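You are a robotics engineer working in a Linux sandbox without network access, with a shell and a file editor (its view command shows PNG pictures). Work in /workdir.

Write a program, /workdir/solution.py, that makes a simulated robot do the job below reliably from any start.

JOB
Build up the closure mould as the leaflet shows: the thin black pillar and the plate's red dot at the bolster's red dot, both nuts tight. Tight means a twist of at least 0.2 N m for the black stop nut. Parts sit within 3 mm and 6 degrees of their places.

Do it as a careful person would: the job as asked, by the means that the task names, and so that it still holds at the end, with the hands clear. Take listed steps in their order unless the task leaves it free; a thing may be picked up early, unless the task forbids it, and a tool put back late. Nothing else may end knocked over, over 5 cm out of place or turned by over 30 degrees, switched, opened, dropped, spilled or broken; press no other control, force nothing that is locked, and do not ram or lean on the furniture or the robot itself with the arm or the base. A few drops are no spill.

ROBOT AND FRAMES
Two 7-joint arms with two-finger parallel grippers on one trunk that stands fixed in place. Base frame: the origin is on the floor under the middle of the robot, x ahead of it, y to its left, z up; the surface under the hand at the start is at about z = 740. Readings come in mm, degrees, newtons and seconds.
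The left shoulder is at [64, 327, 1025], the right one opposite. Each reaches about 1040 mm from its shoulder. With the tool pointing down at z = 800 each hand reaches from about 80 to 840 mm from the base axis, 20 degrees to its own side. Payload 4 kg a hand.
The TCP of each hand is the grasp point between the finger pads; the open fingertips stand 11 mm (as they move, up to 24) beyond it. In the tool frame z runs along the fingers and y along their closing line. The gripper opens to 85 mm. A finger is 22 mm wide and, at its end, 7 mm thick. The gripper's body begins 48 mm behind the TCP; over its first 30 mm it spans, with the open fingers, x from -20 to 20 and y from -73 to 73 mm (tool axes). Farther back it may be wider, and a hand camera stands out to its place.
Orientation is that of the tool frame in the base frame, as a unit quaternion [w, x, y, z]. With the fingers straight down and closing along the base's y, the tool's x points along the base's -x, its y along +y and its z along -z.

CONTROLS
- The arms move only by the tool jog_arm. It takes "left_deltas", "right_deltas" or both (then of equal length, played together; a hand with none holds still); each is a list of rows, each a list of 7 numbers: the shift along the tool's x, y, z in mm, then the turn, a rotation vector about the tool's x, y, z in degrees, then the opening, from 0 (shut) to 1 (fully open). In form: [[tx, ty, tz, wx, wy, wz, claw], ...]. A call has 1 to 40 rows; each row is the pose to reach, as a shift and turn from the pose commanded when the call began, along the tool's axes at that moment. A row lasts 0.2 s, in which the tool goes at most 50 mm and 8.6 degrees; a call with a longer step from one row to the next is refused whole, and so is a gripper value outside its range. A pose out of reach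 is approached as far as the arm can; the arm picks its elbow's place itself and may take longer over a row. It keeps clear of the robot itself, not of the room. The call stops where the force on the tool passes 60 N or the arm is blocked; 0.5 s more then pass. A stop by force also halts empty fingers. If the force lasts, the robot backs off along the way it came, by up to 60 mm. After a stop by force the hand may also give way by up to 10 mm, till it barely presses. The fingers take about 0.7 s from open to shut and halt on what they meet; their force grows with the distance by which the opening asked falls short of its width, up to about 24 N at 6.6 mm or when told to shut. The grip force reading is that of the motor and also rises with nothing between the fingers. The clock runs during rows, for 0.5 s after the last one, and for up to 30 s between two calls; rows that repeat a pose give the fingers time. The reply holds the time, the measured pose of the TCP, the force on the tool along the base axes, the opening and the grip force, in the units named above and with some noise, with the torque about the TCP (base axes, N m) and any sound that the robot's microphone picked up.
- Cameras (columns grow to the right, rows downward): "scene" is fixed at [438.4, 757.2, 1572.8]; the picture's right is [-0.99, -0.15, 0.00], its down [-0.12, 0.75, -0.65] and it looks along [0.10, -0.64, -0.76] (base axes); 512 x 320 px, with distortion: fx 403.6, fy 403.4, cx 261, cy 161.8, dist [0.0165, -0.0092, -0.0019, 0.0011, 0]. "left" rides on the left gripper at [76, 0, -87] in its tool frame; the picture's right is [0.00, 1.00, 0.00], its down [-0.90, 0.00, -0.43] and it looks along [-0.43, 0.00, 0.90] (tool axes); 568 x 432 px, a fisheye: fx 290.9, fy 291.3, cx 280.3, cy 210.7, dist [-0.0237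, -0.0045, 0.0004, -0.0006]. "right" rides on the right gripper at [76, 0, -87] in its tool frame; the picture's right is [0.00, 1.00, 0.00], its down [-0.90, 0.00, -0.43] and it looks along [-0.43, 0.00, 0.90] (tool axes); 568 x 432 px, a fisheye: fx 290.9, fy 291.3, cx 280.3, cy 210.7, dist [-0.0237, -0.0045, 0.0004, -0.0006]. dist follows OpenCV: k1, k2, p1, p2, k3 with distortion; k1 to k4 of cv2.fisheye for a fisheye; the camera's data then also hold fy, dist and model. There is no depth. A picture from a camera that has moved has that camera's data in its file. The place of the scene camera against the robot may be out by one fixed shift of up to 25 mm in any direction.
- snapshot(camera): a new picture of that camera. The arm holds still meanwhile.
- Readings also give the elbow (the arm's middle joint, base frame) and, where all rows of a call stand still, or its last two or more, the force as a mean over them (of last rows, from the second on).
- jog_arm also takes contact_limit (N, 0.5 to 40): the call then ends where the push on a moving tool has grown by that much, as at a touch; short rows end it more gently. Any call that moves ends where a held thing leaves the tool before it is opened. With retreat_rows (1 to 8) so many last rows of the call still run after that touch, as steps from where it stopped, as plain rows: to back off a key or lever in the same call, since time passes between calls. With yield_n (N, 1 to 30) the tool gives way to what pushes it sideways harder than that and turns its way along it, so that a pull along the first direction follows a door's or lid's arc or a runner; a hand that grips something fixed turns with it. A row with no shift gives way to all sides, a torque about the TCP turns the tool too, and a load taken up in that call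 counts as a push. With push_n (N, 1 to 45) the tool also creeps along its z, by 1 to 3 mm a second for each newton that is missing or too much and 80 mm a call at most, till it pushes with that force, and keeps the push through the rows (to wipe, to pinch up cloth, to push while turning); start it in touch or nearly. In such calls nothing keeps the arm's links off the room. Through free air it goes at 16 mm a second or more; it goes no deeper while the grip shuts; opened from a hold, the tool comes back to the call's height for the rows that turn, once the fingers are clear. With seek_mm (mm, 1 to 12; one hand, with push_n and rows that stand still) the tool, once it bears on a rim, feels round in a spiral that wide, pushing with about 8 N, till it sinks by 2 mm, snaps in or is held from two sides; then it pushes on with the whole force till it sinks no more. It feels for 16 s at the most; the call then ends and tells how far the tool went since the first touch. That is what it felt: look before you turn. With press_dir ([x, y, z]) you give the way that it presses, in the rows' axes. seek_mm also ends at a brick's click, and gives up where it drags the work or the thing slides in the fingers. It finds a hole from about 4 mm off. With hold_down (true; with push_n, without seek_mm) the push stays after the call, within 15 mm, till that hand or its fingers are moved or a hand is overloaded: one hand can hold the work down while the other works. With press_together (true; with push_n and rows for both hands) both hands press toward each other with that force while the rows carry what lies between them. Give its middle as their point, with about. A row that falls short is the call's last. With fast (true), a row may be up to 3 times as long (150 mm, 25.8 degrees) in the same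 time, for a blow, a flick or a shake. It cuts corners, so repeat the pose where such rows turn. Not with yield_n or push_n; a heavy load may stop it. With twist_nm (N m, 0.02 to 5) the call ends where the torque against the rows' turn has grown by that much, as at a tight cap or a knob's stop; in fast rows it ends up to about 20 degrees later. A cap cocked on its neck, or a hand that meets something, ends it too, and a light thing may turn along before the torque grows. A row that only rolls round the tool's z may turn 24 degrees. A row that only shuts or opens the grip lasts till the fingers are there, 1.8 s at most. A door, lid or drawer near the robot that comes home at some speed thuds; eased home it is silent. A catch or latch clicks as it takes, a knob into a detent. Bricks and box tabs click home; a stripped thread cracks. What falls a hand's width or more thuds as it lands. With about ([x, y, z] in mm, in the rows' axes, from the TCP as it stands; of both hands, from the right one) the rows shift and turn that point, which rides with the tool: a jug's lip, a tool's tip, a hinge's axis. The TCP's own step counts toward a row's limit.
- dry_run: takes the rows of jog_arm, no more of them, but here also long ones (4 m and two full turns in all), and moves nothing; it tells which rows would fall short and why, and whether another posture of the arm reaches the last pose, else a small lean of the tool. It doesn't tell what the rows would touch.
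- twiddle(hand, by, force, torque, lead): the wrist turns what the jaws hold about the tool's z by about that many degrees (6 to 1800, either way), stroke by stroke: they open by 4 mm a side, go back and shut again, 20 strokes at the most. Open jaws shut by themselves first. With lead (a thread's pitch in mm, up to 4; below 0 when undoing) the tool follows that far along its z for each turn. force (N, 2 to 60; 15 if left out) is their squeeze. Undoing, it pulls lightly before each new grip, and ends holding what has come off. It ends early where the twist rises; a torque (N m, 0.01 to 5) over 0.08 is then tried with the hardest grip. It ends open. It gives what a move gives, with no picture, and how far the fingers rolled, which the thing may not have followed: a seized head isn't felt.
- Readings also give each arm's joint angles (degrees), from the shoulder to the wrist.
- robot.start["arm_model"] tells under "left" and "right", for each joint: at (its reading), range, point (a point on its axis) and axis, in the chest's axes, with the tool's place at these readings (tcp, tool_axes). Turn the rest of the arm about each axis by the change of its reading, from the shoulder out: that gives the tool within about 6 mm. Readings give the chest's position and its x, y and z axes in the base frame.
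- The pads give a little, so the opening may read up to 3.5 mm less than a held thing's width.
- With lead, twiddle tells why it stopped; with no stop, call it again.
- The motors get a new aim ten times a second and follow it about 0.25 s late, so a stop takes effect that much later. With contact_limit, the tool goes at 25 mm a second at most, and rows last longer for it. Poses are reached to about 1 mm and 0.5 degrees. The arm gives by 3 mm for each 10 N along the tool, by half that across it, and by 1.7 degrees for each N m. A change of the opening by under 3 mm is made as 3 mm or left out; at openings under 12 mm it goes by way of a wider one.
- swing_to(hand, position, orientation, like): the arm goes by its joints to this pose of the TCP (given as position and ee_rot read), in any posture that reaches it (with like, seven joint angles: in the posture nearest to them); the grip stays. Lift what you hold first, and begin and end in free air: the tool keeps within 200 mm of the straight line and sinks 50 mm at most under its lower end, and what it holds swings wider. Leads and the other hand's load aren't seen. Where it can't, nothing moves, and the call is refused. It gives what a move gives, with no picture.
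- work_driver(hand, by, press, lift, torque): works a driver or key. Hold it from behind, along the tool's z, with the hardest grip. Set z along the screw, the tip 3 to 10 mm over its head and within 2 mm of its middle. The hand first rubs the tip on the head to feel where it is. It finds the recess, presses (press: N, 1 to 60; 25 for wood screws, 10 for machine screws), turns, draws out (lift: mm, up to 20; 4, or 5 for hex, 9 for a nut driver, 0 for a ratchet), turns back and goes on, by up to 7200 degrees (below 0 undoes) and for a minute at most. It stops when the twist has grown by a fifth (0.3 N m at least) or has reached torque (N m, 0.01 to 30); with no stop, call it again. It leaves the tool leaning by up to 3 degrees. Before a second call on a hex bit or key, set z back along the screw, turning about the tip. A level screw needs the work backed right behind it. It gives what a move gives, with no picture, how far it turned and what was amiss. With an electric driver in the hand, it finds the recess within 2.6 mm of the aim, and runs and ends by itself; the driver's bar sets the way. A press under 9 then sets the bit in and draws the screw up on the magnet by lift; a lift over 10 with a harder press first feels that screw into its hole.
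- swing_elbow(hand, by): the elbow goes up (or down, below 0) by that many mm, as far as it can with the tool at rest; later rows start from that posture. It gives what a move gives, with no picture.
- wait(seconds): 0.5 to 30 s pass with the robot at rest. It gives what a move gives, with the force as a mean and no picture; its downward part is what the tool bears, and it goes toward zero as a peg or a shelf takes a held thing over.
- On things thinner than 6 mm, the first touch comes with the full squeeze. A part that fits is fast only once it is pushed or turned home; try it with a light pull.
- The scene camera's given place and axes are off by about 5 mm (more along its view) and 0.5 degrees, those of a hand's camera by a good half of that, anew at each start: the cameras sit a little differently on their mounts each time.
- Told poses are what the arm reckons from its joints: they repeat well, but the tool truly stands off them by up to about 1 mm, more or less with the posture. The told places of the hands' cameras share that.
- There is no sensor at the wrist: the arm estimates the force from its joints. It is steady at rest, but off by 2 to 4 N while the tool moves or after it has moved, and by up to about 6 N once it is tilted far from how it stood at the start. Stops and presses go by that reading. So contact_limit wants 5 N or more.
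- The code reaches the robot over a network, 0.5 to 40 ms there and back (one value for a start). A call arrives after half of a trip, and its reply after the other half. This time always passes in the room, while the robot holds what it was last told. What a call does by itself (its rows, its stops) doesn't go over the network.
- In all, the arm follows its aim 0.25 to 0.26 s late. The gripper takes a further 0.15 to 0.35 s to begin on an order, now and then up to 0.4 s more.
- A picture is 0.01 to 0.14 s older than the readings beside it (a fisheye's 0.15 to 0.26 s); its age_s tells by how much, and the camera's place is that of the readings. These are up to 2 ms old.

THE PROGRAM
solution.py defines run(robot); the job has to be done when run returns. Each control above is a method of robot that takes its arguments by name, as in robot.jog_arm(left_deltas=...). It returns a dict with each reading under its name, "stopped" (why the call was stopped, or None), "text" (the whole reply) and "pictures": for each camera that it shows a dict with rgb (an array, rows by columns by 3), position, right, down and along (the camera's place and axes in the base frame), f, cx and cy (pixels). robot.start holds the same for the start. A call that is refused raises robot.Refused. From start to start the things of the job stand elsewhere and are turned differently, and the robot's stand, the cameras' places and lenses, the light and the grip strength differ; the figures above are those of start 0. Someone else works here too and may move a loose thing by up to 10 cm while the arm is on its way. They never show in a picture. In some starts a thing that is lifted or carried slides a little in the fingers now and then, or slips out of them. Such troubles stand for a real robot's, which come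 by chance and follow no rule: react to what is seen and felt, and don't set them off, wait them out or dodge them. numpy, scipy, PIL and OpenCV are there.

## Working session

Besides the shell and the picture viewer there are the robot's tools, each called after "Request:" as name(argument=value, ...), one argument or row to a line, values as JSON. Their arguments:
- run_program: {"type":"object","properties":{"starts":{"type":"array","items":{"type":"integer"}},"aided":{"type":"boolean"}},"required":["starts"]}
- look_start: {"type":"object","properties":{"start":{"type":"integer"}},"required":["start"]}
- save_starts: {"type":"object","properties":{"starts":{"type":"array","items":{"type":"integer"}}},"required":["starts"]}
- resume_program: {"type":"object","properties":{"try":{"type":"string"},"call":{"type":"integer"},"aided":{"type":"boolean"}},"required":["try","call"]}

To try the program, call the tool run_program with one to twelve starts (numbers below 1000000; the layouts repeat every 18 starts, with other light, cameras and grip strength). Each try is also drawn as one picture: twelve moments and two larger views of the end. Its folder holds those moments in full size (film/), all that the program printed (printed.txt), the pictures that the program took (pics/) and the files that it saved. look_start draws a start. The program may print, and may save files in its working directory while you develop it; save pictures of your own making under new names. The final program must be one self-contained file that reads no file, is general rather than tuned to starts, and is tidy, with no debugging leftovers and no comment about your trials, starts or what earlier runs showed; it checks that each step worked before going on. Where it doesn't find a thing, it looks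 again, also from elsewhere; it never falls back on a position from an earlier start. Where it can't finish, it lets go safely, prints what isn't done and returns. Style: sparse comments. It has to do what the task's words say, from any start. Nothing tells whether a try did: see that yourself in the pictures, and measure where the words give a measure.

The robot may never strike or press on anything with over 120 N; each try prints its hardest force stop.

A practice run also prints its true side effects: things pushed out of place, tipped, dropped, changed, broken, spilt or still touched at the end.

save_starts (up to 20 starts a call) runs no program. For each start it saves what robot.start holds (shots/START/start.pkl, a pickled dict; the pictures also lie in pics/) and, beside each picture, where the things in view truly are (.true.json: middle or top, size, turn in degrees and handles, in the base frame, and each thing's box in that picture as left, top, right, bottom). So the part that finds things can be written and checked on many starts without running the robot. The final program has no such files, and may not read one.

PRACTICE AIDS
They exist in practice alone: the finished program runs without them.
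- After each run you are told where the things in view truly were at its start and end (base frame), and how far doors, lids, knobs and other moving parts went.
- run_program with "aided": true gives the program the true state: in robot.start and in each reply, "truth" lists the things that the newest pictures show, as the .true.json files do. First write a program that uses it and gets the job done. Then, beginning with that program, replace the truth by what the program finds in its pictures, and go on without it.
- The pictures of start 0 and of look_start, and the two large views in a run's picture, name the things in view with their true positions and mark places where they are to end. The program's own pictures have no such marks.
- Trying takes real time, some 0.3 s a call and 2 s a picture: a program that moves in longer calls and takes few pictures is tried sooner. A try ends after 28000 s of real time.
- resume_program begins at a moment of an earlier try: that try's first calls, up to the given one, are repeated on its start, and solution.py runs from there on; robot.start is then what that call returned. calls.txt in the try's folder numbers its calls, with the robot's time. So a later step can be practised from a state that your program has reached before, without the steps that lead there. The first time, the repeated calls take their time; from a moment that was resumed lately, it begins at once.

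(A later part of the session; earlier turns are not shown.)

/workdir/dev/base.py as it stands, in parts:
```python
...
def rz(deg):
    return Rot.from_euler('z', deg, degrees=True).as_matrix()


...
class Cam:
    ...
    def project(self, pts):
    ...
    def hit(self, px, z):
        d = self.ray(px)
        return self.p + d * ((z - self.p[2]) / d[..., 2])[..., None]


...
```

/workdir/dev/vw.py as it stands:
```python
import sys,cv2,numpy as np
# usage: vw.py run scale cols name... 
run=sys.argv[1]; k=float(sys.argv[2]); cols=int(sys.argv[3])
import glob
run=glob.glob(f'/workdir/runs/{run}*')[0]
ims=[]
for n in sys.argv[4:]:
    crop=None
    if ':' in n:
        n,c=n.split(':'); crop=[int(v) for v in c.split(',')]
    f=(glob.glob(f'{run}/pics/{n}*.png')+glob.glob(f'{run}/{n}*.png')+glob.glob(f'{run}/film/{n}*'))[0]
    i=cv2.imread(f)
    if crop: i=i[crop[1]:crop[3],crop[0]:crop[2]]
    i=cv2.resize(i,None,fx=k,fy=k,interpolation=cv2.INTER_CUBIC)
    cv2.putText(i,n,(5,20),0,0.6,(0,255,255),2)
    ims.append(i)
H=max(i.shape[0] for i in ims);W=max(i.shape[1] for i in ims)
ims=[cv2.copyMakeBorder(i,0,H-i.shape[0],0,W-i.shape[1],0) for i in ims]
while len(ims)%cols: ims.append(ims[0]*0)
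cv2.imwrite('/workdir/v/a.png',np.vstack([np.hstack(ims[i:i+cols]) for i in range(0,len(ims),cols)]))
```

Request:
run_program(
  starts=[5],
)

```text
start 5: the program ran to its end; ended at 83 s after 71 calls; force stops 0; side effects: none; picture: runs/004_start5/film.png
truly, at the start (base frame, mm): thin black pillar middle [669.0, 187.0, 787.0], turned -92.0 degrees; die spring middle [677.0, -92.0, 752.0], turned 88.0 degrees; guide pillar middle [668.0, 135.0, 787.0], turned -92.0 degrees; die spring middle [504.0, -199.0, 752.0], turned -78.0 degrees; guide pillar middle [672.0, 291.0, 787.0], turned -92.0 degrees; die spring middle [371.0, -153.0, 752.0], turned -128.0 degrees; guide pillar middle [670.0, 239.0, 787.0], turned -92.0 degrees; die spring middle [655.0, -159.0, 752.0], turned 2.0 degrees; mould core middle [628.0, 372.0, 776.0], turned -174.0 degrees; stripper ring middle [588.0, -223.0, 748.0], turned -72.0 degrees; mould core middle [401.0, 108.0, 776.0], turned 55.0 degrees; stripper ring middle [437.0, -155.0, 748.0], turned 39.0 degrees; mould core middle [557.0, 198.0, 776.0], turned 44.0 degrees; stripper ring middle [424.0, 18.0, 748.0], turned -111.0 degrees; mould core middle [689.0, 31.0, 776.0], turned 167.0 degrees; stripper ring middle [424.0, -243.0, 748.0], turned -33.0 degrees
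truly, at the end (base frame, mm): thin black pillar middle [669.0, 187.0, 787.0], turned -92.0 degrees; die spring middle [677.0, -92.0, 752.0], turned 88.0 degrees; guide pillar middle [668.0, 135.0, 787.0], turned -92.0 degrees; die spring middle [504.0, -199.0, 752.0], turned -78.0 degrees; guide pillar middle [672.0, 291.0, 787.0], turned -92.0 degrees; die spring middle [371.0, -153.0, 752.0], turned -128.0 degrees; guide pillar middle [670.0, 239.0, 787.0], turned -92.0 degrees; die spring middle [655.0, -159.0, 752.0], turned 2.0 degrees; mould core middle [628.0, 372.0, 776.0], turned -174.0 degrees; stripper ring middle [588.0, -223.0, 748.0], turned -72.0 degrees; mould core middle [401.0, 108.0, 776.0], turned 55.0 degrees; stripper ring middle [437.0, -155.0, 748.0], turned 39.0 degrees; mould core middle [557.0, 198.0, 776.0], turned 44.0 degrees; stripper ring middle [424.0, 18.0, 748.0], turned -111.0 degrees; mould core middle [689.0, 31.0, 776.0], turned 167.0 degrees; stripper ring middle [424.0, -243.0, 748.0], turned -33.0 degrees
 [542.1 192.6 879.7] 200 0 err [-0.1  0.1  0.4] [ 0.13 -0.09 -0.08] [ 22.1  35.2   9.9  89.8  -6.8  55.5 -29.9] None [ 0.7 -0.5 -0.1]
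cmd [580.9 184.2 905.6] 150 15 err [-0.1 -0.4 -0.2] [-0.13  0.26  0.11] [16.7 49.5 -1.3 58.   3.9 87.4 11.6] None [-0.2 -0.4 -1.1]
cmd [557.  240.6 862.1] 90 -15 err [-0.1  0.1  0.2] [-0.03 -0.24  0.03] [-15.7  40.3 -27.   91.7   2.8  49.6  82.9] None [-0.7 -1.   0.9]
cmd [429.  382.8 874.8] 90 0 err [0.2 0.7 0.4] [-0.16  0.16 -0.16] [-24.6  24.1 -21.3 114.   12.   44.3  86.5] None [-0.5 -1.5 -0.6]
cmd [429.  419.6 785.8] 90 -18 err [-0.2 -0.   0.4] [ 0.18  0.23 -0.12] [-46.2  42.4 -28.6 111.8   4.4  37.  109.3] None [-1.4 -1.1  0.6]
cmd [382.4 373.  785.8] 180 -18 err [ 0.3  0.5 -0.1] [-0.02  0.05  0.11] [-43.   37.8 -44.1 144.9 -60.5 -25.8  71.1] None [-0.1 -0.3 -1.1]
cmd [424.4 373.  831. ] 180 15 err [-0.2 -0.5 -0.3] [ 0.1  -0.41 -0.13] [ -36.8   46.3  -50.2  103.6 -144.3  -64.7  150.7] None [-1.7 -1.  -1. ]
cmd [429.  375.3 831.1] 270 20 err [0.7 0.6 0.5] [-0.2   0.4   0.42] [ -57.8   45.8  -54.7  112.2 -156.7  -44.5   83.6] None [-2.8 -1.7  0.2]
cmd [ 450.  200. 1000.] 270 55 err [-1.3 -0.5 -0.6] [ 0.28 -0.37 -0.36] [ -61.9   69.4  -95.6  107.5 -156.   -53.1   60.1] None [-3.3  0.5 -1. ]
cmd [ 450.  400. 1050.] 200 0 err [-0.4  0.2 -0.5] [0.05 0.36 0.04] [ -57.3   50.1 -103.1   89.9 -130.8 -100.3  118.9] None [-0.6 -2.4 -2.2]
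cmd [ 706.  -407.4  868.8] -90 -18 err [ 1.1 -0.1 -1.4] [ 0.06 -0.06  0.4 ] [-25.1  63.7 -33.7  42.5  12.1  81.2  96.1] None [ 1.4 -0.5 -1.1]
cmd [ 658.9 -360.   838.8] -180 -18 err [0.3 0.4 0.9] [ 0.15  0.05 -0.21] [-4.7 40.4 -1.8 91.8  0.1 30.   3.2] None [ 0.9 -0.8 -0.3]
cmd [ 696.2 -360.   867.8] -180 0 err [-0.7  0.5 -1.4] [-0.23 -0.   -0.11] [-2.8 53.5 -0.2 54.9  0.3 71.6  2.5] None [ 0.6  0.1 -0.2]
cmd [ 706.  -344.1  848.7] -270 0 err [ 0.1 -0.5  1.7] [ 0.08 -0.08 -0.  ] [  5.9  56.3  19.   53.5 -16.6  72.3 -79.9] None [-0.1 -1.5 -0.2]
cmd [ 706.  -409.7  867.8] -270 25 err [ 0.4 -0.3 -0.3] [-0.09  0.03  0.25] [-15.8  62.5   7.5  40.5 -30.   87.  -65.8] None [ 1.   0.  -0.6]
cmd [ 403.4 -235.5  832.7] -200 0 err [0.6 1.5 0.9] [ 0.02  0.11 -0.04] [ 16.1  25.6   1.  120.5  -0.9  33.9 -34.6] None [ 1.6 -1.7 -1.3]
cmd [ 467.7 -258.9  842.1] -200 35 err [-0.2 -0.4 -0.4] [ 0.15 -0.4  -0.36] [ -1.4  51.   -4.   77.4  -9.6  84.2 -18.5] None [-0.4 -2.4 -0.8]
cmd [ 547.7 -214.9  846.1] -200 35 err [-0.3  0.8  0. ] [-0.02  0.33  0.23] [  3.2  61.8  -4.   52.  -11.2  98.4 -24.4] None [-1.2 -1.4 -1.7]
```

```bash
ls /workdir/runs/004*/pics | grep png | tr '\n' ' '
```

```text
000_left.png 000_right.png 000_scene.png 004_left.png 006_left.png 008_left.png 011_left.png 013_left.png 015_left.png 018_left.png 020_left.png 022_left.png 025_left.png 027_left.png 029_left.png 031_left.png 034_left.png 036_left.png 038_left.png 041_left.png 043_left.png 046_left.png 048_left.png 051_left.png 055_left.png 058_left.png 061_left.png 064_left.png 068_right.png 071_right.png 073_right.png 075_right.png 078_right.png 080_right.png 082_right.png 085_right.png 
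```

```bash
cd /workdir; python3 dev/vw.py 004 0.93 3 008 013 015 018 020 029 031 034 036; cp v/a.png v/b.png; python3 dev/vw.py 004 1.4 2 055 058 061 064
```

```text
(no output)
```

View /workdir/v/b.png

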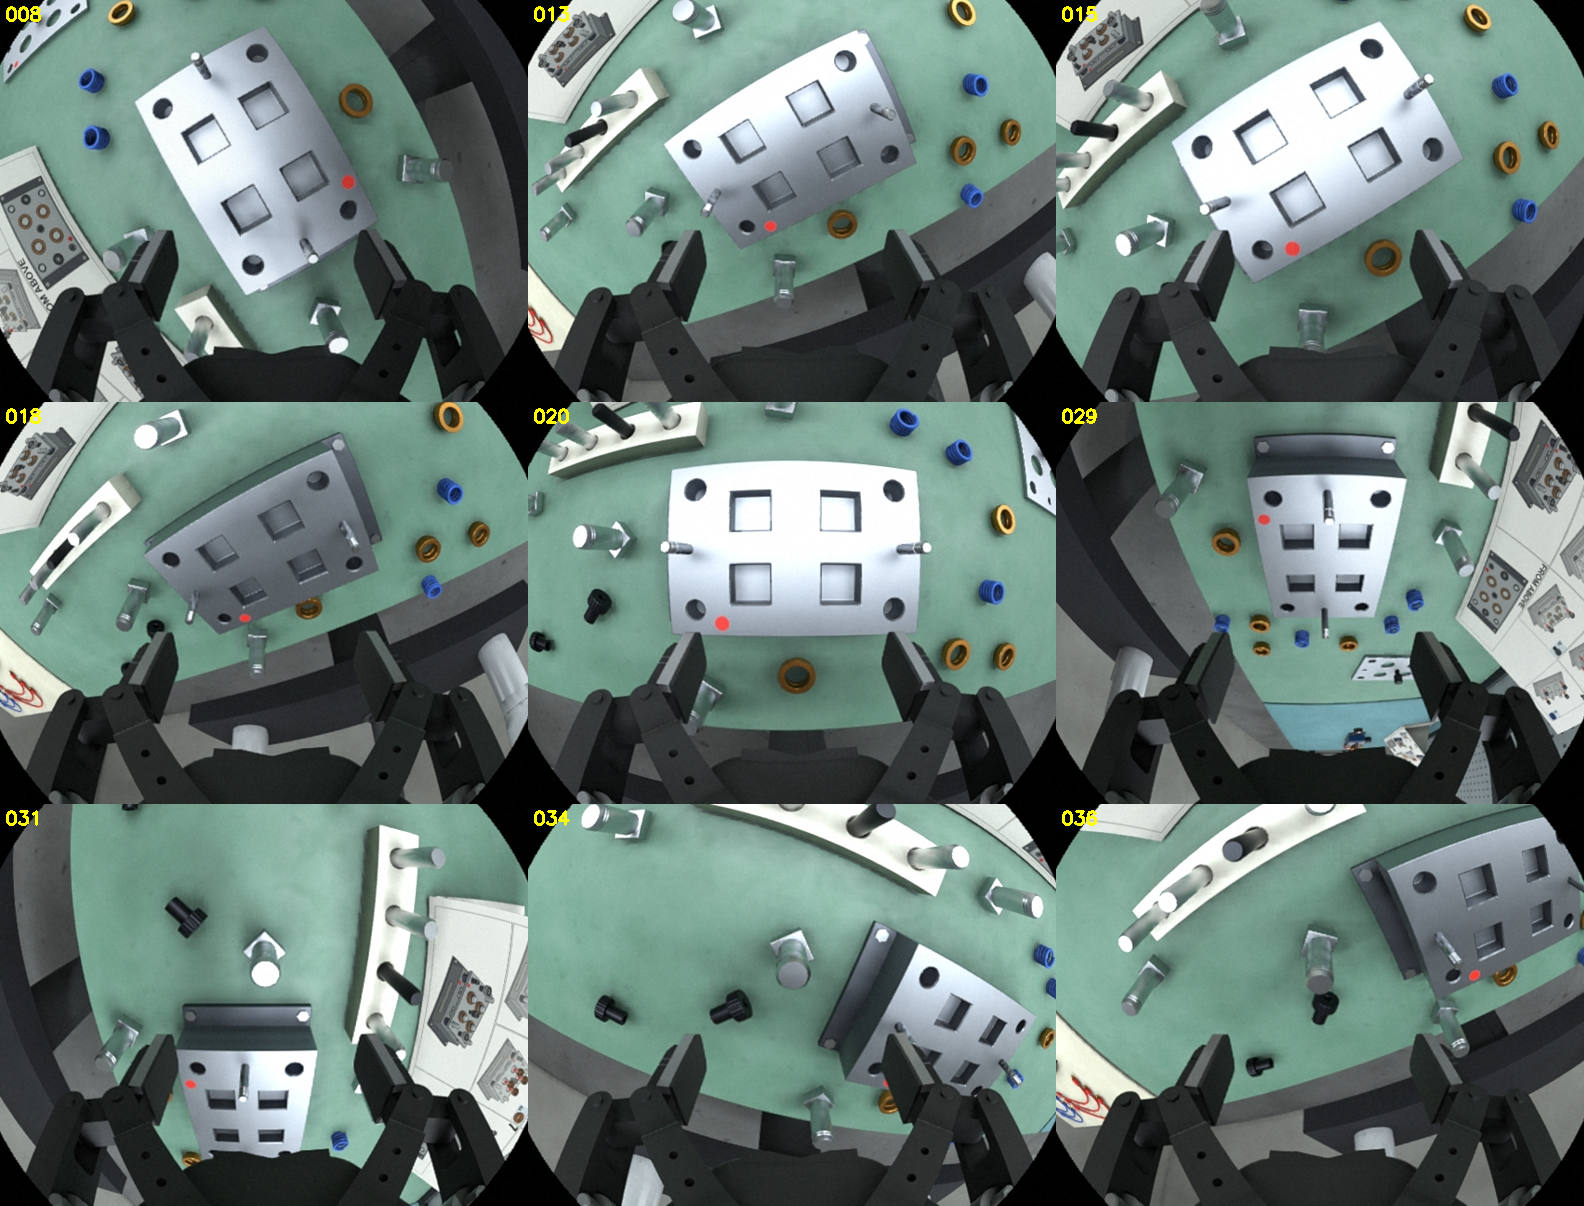

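View /workdir/v/a.png

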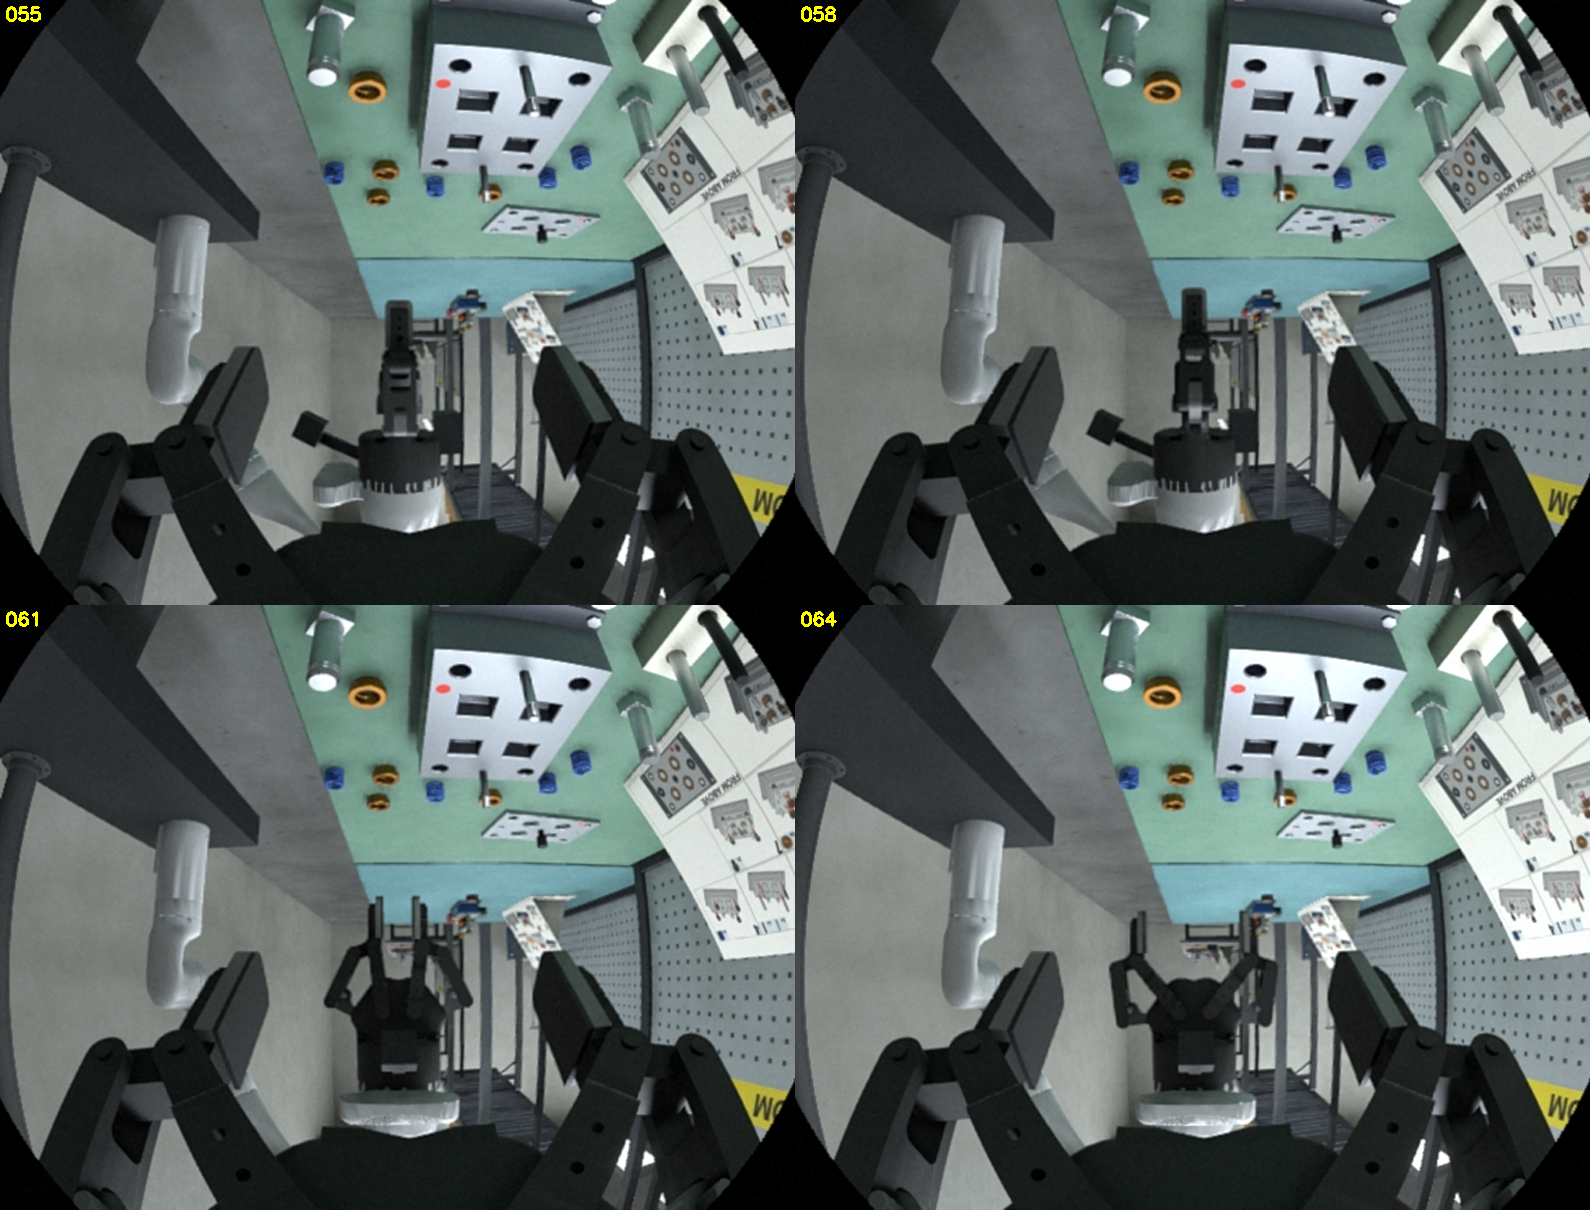

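```bash
cd /workdir; cat > dev/util.py <<'EOF'
import sys, glob, json, pickle
sys.path.insert(0, '/workdir/dev')
import numpy as np, cv2
def pic(run, n):
    d = glob.glob(f'/workdir/runs/{run}*')[0]
    f = glob.glob(f'{d}/pics/{n}*.png')[0]
    p = json.load(open(f[:-4] + '.json'))
    p['rgb'] = cv2.imread(f)[..., ::-1].copy()
    return p
def plane(cam, o, ex, ey, xr, yr, k=4, grid=10):
    xs = np.arange(xr[0], xr[1], 1 / k); ys = np.arange(yr[1], yr[0], -1 / k)
    X, Y = np.meshgrid(xs, ys)
    P = np.array(o, float) + X[..., None] * np.array(ex, float) + Y[..., None] * np.array(ey, float)
    uv = cam.project(P).astype(np.float32)
    im = cv2.remap(cam.rgb, uv[..., 0], uv[..., 1], cv2.INTER_CUBIC)[..., ::-1].copy()
    if grid:
        for x in range(int(np.ceil(xr[0] / grid)) * grid, int(xr[1]), grid):
            for y in range(int(np.ceil(yr[0] / grid)) * grid, int(yr[1]), grid):
                c = (int(round((x - xr[0]) * k)), int(round((yr[1] - y) * k)))
                big = x % (5 * grid) == 0 and y % (5 * grid) == 0
                cv2.circle(im, c, 2 if big else 1, (0, 0, 255) if big else (0, 255, 255), -1)
    return im
def show(ims, cols=2, name='a'):
    H = max(i.shape[0] for i in ims); W = max(i.shape[1] for i in ims)
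    ims = [cv2.copyMakeBorder(i, 0, H - i.shape[0], 0, W - i.shape[1], 0) for i in ims]
    while len(ims) % cols: ims.append(ims[0] * 0)
    cv2.imwrite(f'/workdir/v/{name}.png', np.vstack([np.hstack(ims[i:i + cols]) for i in range(0, len(ims), cols)]))
def gam(im, g=0.6):
    return (255 * (im / 255.0) ** g).astype(np.uint8)
EOF
python3 -c "
import sys; sys.path.insert(0,'dev')
from util import *
from base import *
show([gam(plane(Cam(pic('004',n)),[450,-50,950],[1,0,0],[0,0,1],(-110,90),(-40,190),k=2.6)) for n in ['058','061','064']],3)
"
```

```text
(no output)
```

View /workdir/v/a.png

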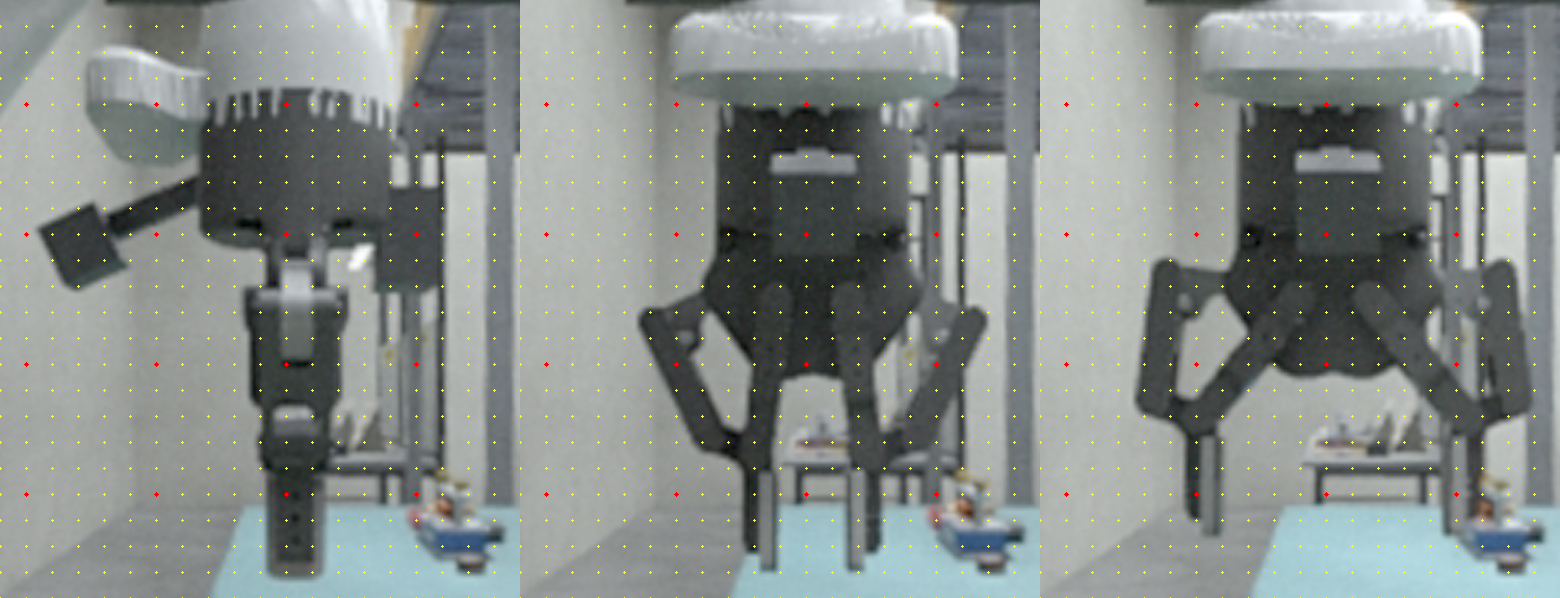

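```bash
cd /workdir; cat > dev/m1.py <<'EOF'
from util import *
from base import *
from scipy.optimize import least_squares
names=['004','006','008','011','013','015','018','020','022','025','027','029']
cams=[Cam(pic('004',n)) for n in names]
obs=[]
for c in cams:
    g=c.project([478,82,785])
    im=c.rgb.astype(float)
    red=im[...,0]-(im[...,1]+im[...,2])/2
    m=(red>50).astype(np.uint8)
    n,lab,st,cen=cv2.connectedComponentsWithStats(m)
    k=1+np.argmin(np.linalg.norm(cen[1:]-g,axis=1))
    w=cv2.dilate((lab==k).astype(np.uint8),np.ones((3,3)))*np.clip(red,0,None)
    Y,X=np.mgrid[:432,:568]
    obs.append([(w*X).sum()/w.sum(),(w*Y).sum()/w.sum()])
obs=np.array(obs)
import copy
def adj(c,x):
    d=copy.copy(c); d.p=c.p+c.R@x[:3]; d.R=c.R@Rot.from_rotvec(x[3:6],degrees=True).as_matrix(); return d
def res(x):
    return np.concatenate([(adj(c,x[3:]).project(x[:3])-o) for c,o in zip(cams,obs)]+[x[3:6]/3*.3,x[6:]/.3*.3])
r=least_squares(res,[478,82,785,0,0,0,0,0,0]); print(r.x.round(2), r.fun.round(2))
np.save('/workdir/dev/cal004.npy',r.x)
show([plane(adj(cams[i],r.x[3:]),[533,23,r.x[2]],[0,-1,0],[1,0,0],(-125,125),(-75,75),k=5) for i in (7,5)],1)
EOF
python3 dev/m1.py
```

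```text
[ 4.8339e+02  7.6690e+01  7.9294e+02 -1.8000e+00  2.6100e+00  2.0000e-01
 -2.6000e-01 -2.0000e-01  1.2000e-01] [ 0.   -0.15  0.11  0.14  0.12 -0.6  -0.19  0.4  -0.32 -0.12  0.27  0.46
 -0.07 -0.07 -0.26 -0.58  0.05 -0.06 -0.04  0.29  0.77  0.45 -0.49 -0.12
 -0.18  0.26  0.02 -0.26 -0.2   0.12]
```

View /workdir/v/a.png

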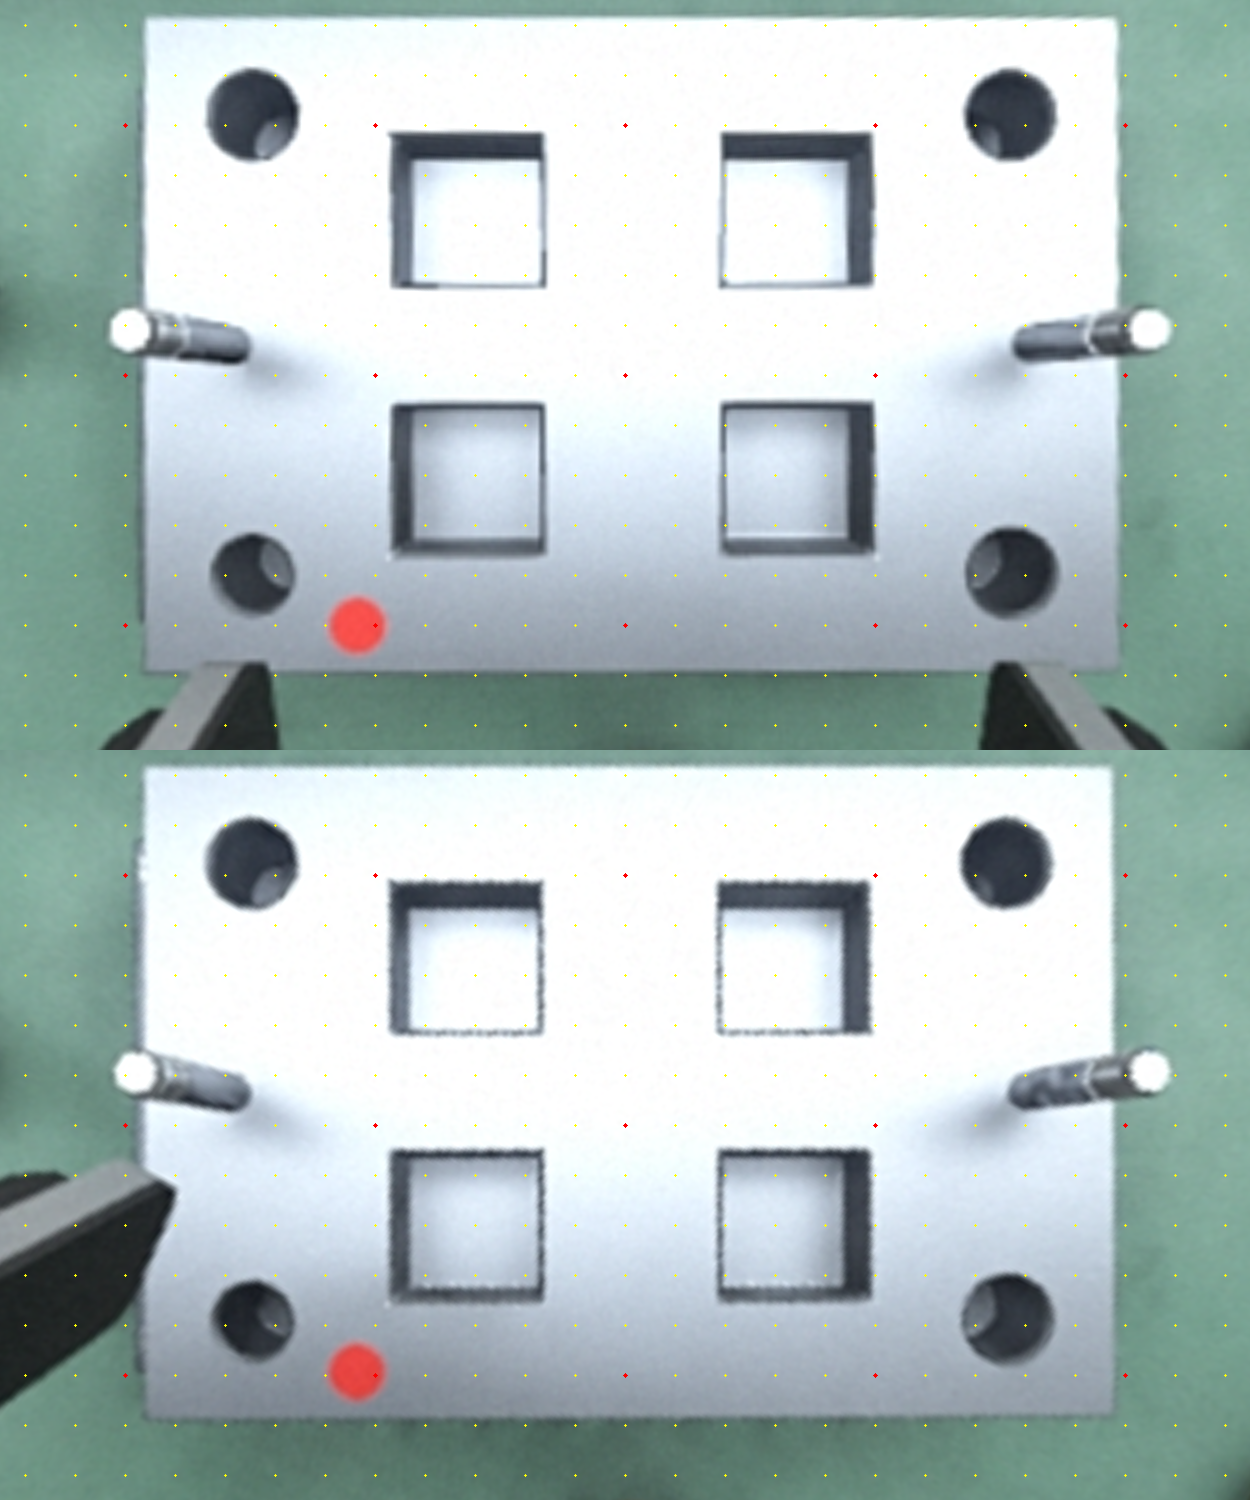

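```bash
cd /workdir; cat > dev/ef.py <<'EOF'
from util import *
from base import *
from scipy.optimize import least_squares
import copy
def adj(c,x):
    d=copy.copy(c); d.p=c.p+c.R@x[:3]; d.R=c.R@Rot.from_rotvec(x[3:6],degrees=True).as_matrix(); return d
def circ(x,y,z,r,n=24,s=1):
    a=np.arange(n)*2*np.pi/n
    return np.column_stack([x+r*np.cos(a),y+r*np.sin(a),np.full(n,z)]), s*np.column_stack([-np.sin(a),np.cos(a),0*a])
def rect(x,y,z,a,b,n=8,s=1):
    t=np.linspace(-.85,.85,n); o=np.ones(n)
    P=np.vstack([np.c_[a*o,b*t],np.c_[a*t,b*o],np.c_[-a*o,b*t],np.c_[a*t,-b*o]])+[x,y]
    T=np.repeat([[0,1,0],[-1,0,0],[0,-1,0],[1,0,0]],n,0)*s
    return np.c_[P,np.full(4*n,z)],T*1.0
def cat(l): return np.vstack([a for a,b in l]),np.vstack([b for a,b in l])
def find(img,uv,nr,span,pol):
    t=np.arange(-span-1,span+1.01,.5)
    q=(uv[:,None]+t[None,:,None]*nr[:,None]).astype(np.float32)
    pr=cv2.remap(img,q[...,0],q[...,1],cv2.INTER_CUBIC)
    g=pr[:,2:]-pr[:,:-2]
    s=g.mean(2)*pol if pol else np.linalg.norm(g,axis=2)/3**.5
    tt=t[1:-1]
    k=np.clip(np.argmax(s*np.exp(-.5*(tt/span)**2),1),1,len(tt)-2); i=np.arange(len(k))
    a,b,c=s[i,k-1],s[i,k],s[i,k+1]
    off=tt[k]+.5*np.clip(.5*(a-c)/np.minimum(a-2*b+c,-1e-6),-1,1)
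    return off,b
def fit(cams,model,x0,prior=None,spans=(5,3,2,1.5),pol=0,thr=5):
    x=np.array(x0,float)
    ims=[c.rgb.astype(np.float32) for c in cams]
    for sp in spans:
        obs=[]
        for i,c in enumerate(cams):
            cc,P,T=model(x,c)
            uv=cc.project(P); d=cc.project(P+.2*T)-uv; d/=np.linalg.norm(d,axis=1)[:,None]+1e-9
            nr=np.c_[-d[:,1],d[:,0]]
            off,st=find(ims[i],uv,nr,sp,pol)
            ok=(st>thr)&(uv[:,0]>5)&(uv[:,0]<562)&(uv[:,1]>5)&((uv[:,1]<240)|((abs(uv[:,0]-283)<85)&(uv[:,1]<360)))
            obs.append((uv+off[:,None]*nr,nr,ok*1.0))
        def res(x):
            out=[]
            for c,(e,nr,w) in zip(cams,obs):
                cc,P,T=model(x,c)
                out.append(((cc.project(P)-e)*nr).sum(1)*w)
            if prior: out.append(prior(x))
            return np.concatenate(out)
        r=least_squares(res,x,loss='cauchy',f_scale=.4); x=r.x
    return x,r.fun,obs
EOF
cat > dev/m2.py <<'EOF'
from ef import *
np.set_printoptions(suppress=True,linewidth=200)
names=['004','006','008','011','013','015','018','020','022','025','027','029']
cams=[Cam(pic('004',n)) for n in names]
c0=np.load('/workdir/dev/cal004.npy')[3:]
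def model(x,c):
    cx,cy,cz,yaw=x[6:10]; pu,pv,ph,bu,bv,br,br2,du,dv,dr,ou,ov=x[10:]
    l=[rect(a*pu,b*pv,0,ph,ph) for a in(-1,1) for b in(-1,1)]+[circ(a*bu,b*bv,0,br2 if a+b==-2 else br) for a in(-1,1) for b in(-1,1)]+[circ(du,dv,0,dr),rect(0,0,0,ou,ov,20,-1)]
    P,T=cat(l); R=rz(yaw)
    return adj(c,x[:6]),P@R.T+[cx,cy,cz],T@R.T
x0=[*c0,539.3,21.8,792.9,-90,33,27,15.5,76,46,9.2,8.2,-55,-56,5.7,97,65]
x,f,obs=fit(cams,model,x0,lambda x:np.r_[x[:3]/3,x[3:6]/.3],pol=1)
print(x[:10].round(2),x[10:].round(2),np.median(abs(f[f!=0])))
np.save('/workdir/dev/cal004b.npy',x)
for i,c in enumerate(cams):
    def m2(y,c):
        z=x.copy(); z[6:10]=y; return model(z,c)
    y,f,_=fit([c],m2,x[6:10],pol=1)
    print(names[i],(y-x[6:10]).round(2),np.median(abs(f[f!=0])).round(2))
EOF
python3 dev/m2.py;  python3 dev/vw.py 004 0.93 3 068 071 073 075 078 080 082 085 051
```

```text
[ -1.84   2.51  -0.5   -0.31  -0.29   0.71 539.49  21.68 791.82 -90.58] [ 33.04  27.05  15.56  76.32  46.1    9.13   7.97 -55.44 -56.38   5.25  98.1   65.84] 0.3593064900761972
004 [ 0.11 -0.11  0.22 -0.02] 0.26
006 [-0.07 -0.11  0.21 -0.14] 0.18
008 [ 0.28  0.74 -0.76  0.17] 0.17
011 [-0.18 -0.27  0.01 -0.06] 0.17
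013 [-0.6  -0.15 -0.55 -0.14] 0.2
015 [ 0.32  0.3  -0.51  0.1 ] 0.16
018 [ 0.12 -0.33 -0.5   0.09] 0.48
020 [-0.29 -0.09  0.36  0.05] 0.22
022 [-0.    0.12 -0.06  0.1 ] 0.16
025 [0.1  0.15 0.13 0.06] 0.15
027 [-0.81  0.12 -0.68  0.06] 0.21
029 [ 0.41 -0.42  0.18  0.19] 0.26
```

View /workdir/v/a.png

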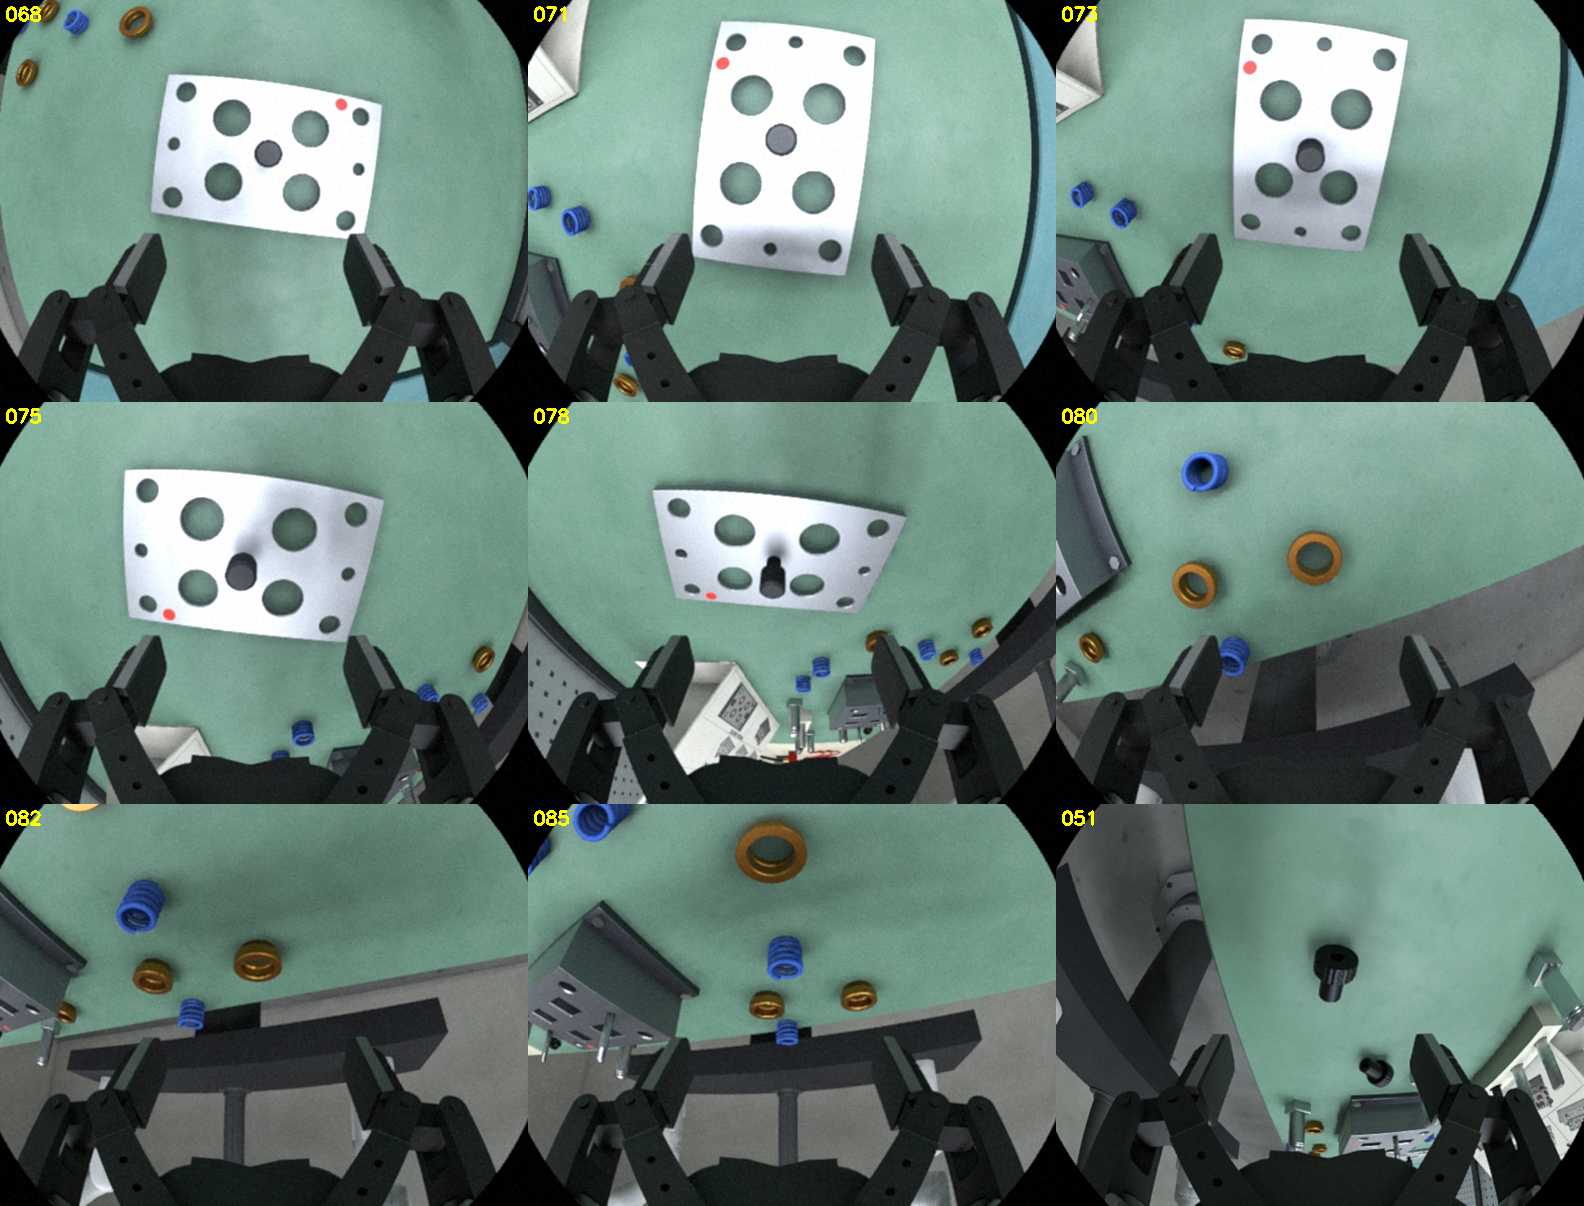

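```bash
cd /workdir; cat > dev/m3.py <<'EOF'
from ef import *
np.set_printoptions(suppress=True,linewidth=200)
cams=[Cam(pic('004',n)) for n in ['068','071','073','075','078']]
c=cams[1]
print(c.hit([[(723-528)/.93,63/.93],[(781-528)/.93,139/.93]],744))
def model(x,c):
    cx,cy,cz,yaw=x[6:10]; pu,pv,ph,bu,bv,br,br2,du,dv,dr,ou,ov,su,sr,kz,kr=x[10:]
    l=[circ(a*pu,b*pv,0,ph) for a in(-1,1) for b in(-1,1)]+[circ(a*bu,b*bv,0,br2 if a+b==-2 else br) for a in(-1,1) for b in(-1,1)]+[circ(du,dv,0,dr),rect(0,0,0,ou,ov,20,-1),circ(su,0,0,sr),circ(-su,0,0,sr),circ(0,0,kz,kr)]
    P,T=cat(l); R=rz(yaw)
    return adj(c,x[:6]),P@R.T+[cx,cy,cz],T@R.T
d=c.hit([(723-528)/.93,63/.93],744); k=c.hit([(781-528)/.93,139/.93],780)
yaw=np.degrees(np.arctan2(*(d-k)[[1,0]])-np.arctan2(-50,-55))
x0=[0]*6+[k[0],k[1],744,yaw,33,27,15.5,76,46,9.2,8.2,-55,-50,5.3,92,59,78,6,40,9]
def m0(y,c): return model(np.r_[y,x0[10:]],c)
y,f,obs=fit(cams,m0,x0[:10],lambda x:np.r_[x[:3]/3,x[3:6]/.3],pol=1,spans=(10,8,6,4))
x,f,obs=fit(cams,model,np.r_[y,x0[10:]],lambda x:np.r_[x[:3]/3,x[3:6]/.3],pol=1,spans=(6,5,3,2,1.5))
print(x[:10].round(2),x[10:].round(2),np.median(abs(f[f!=0])))
cr=x[:6]
cl=np.load('/workdir/dev/cal004b.npy')
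def side(c,o,xr,yr,k=6):
    d=np.array(o,float)-c.p; d[2]=0; d/=np.linalg.norm(d)
    return gam(plane(c,o,[d[1],-d[0],0],[0,0,1],xr,yr,k=k,grid=5),.7)
ims=[side(adj(cams[4],cr),[x[6],x[7],740],(-25,25),(-15,65))]
ims+=[side(adj(Cam(pic('004','082')),cr),[424,-243,740],(-25,25),(-15,65))]
ims+=[side(adj(Cam(pic('004','085')),cr),[504,-199,740],(-25,25),(-15,65))]
R=rz(cl[9])
s=R@[-78,0,0]+cl[6:9]
ims+=[side(adj(Cam(pic('004','036')),cl[:6]),s,(-25,25),(-15,65))]
ims+=[side(adj(Cam(pic('004','031')),cl[:6]),s,(-25,25),(-15,65))]
ims+=[side(adj(Cam(pic('004','036')),cl[:6]),[628,372,740],(-25,25),(-15,90))]
ims+=[side(adj(Cam(pic('004','036')),cl[:6]),[557,198,740],(-25,25),(-15,90))]
ims+=[side(adj(Cam(pic('004','051')),cl[:6]),[557,198,740],(-25,25),(-15,90))]
ims+=[side(adj(Cam(pic('004','051')),cl[:6]),[672,291,740],(-25,25),(-15,90))]
c=adj(Cam(pic('004','043')),cl[:6])
ims+=[gam(plane(c,[429,373,753],[0,-1,0],[1,0,0],(-25,25),(-30,30),k=6,grid=5))]
show(ims,5)
EOF
python3 dev/m3.py
```

```text
[[ 784.10247212 -307.17456505  744.        ]
 [ 721.29502601 -353.05781181  744.        ]]
[   3.65    1.96    2.76   -0.01   -0.01    0.04  715.76 -357.97  746.08  172.7 ] [ 33.33  27.28  16.    76.7   46.39   9.04   8.01 -57.76 -53.96   5.23  96.59  62.36  80.76   5.42  32.8    9.82] 0.3527945833237428
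```

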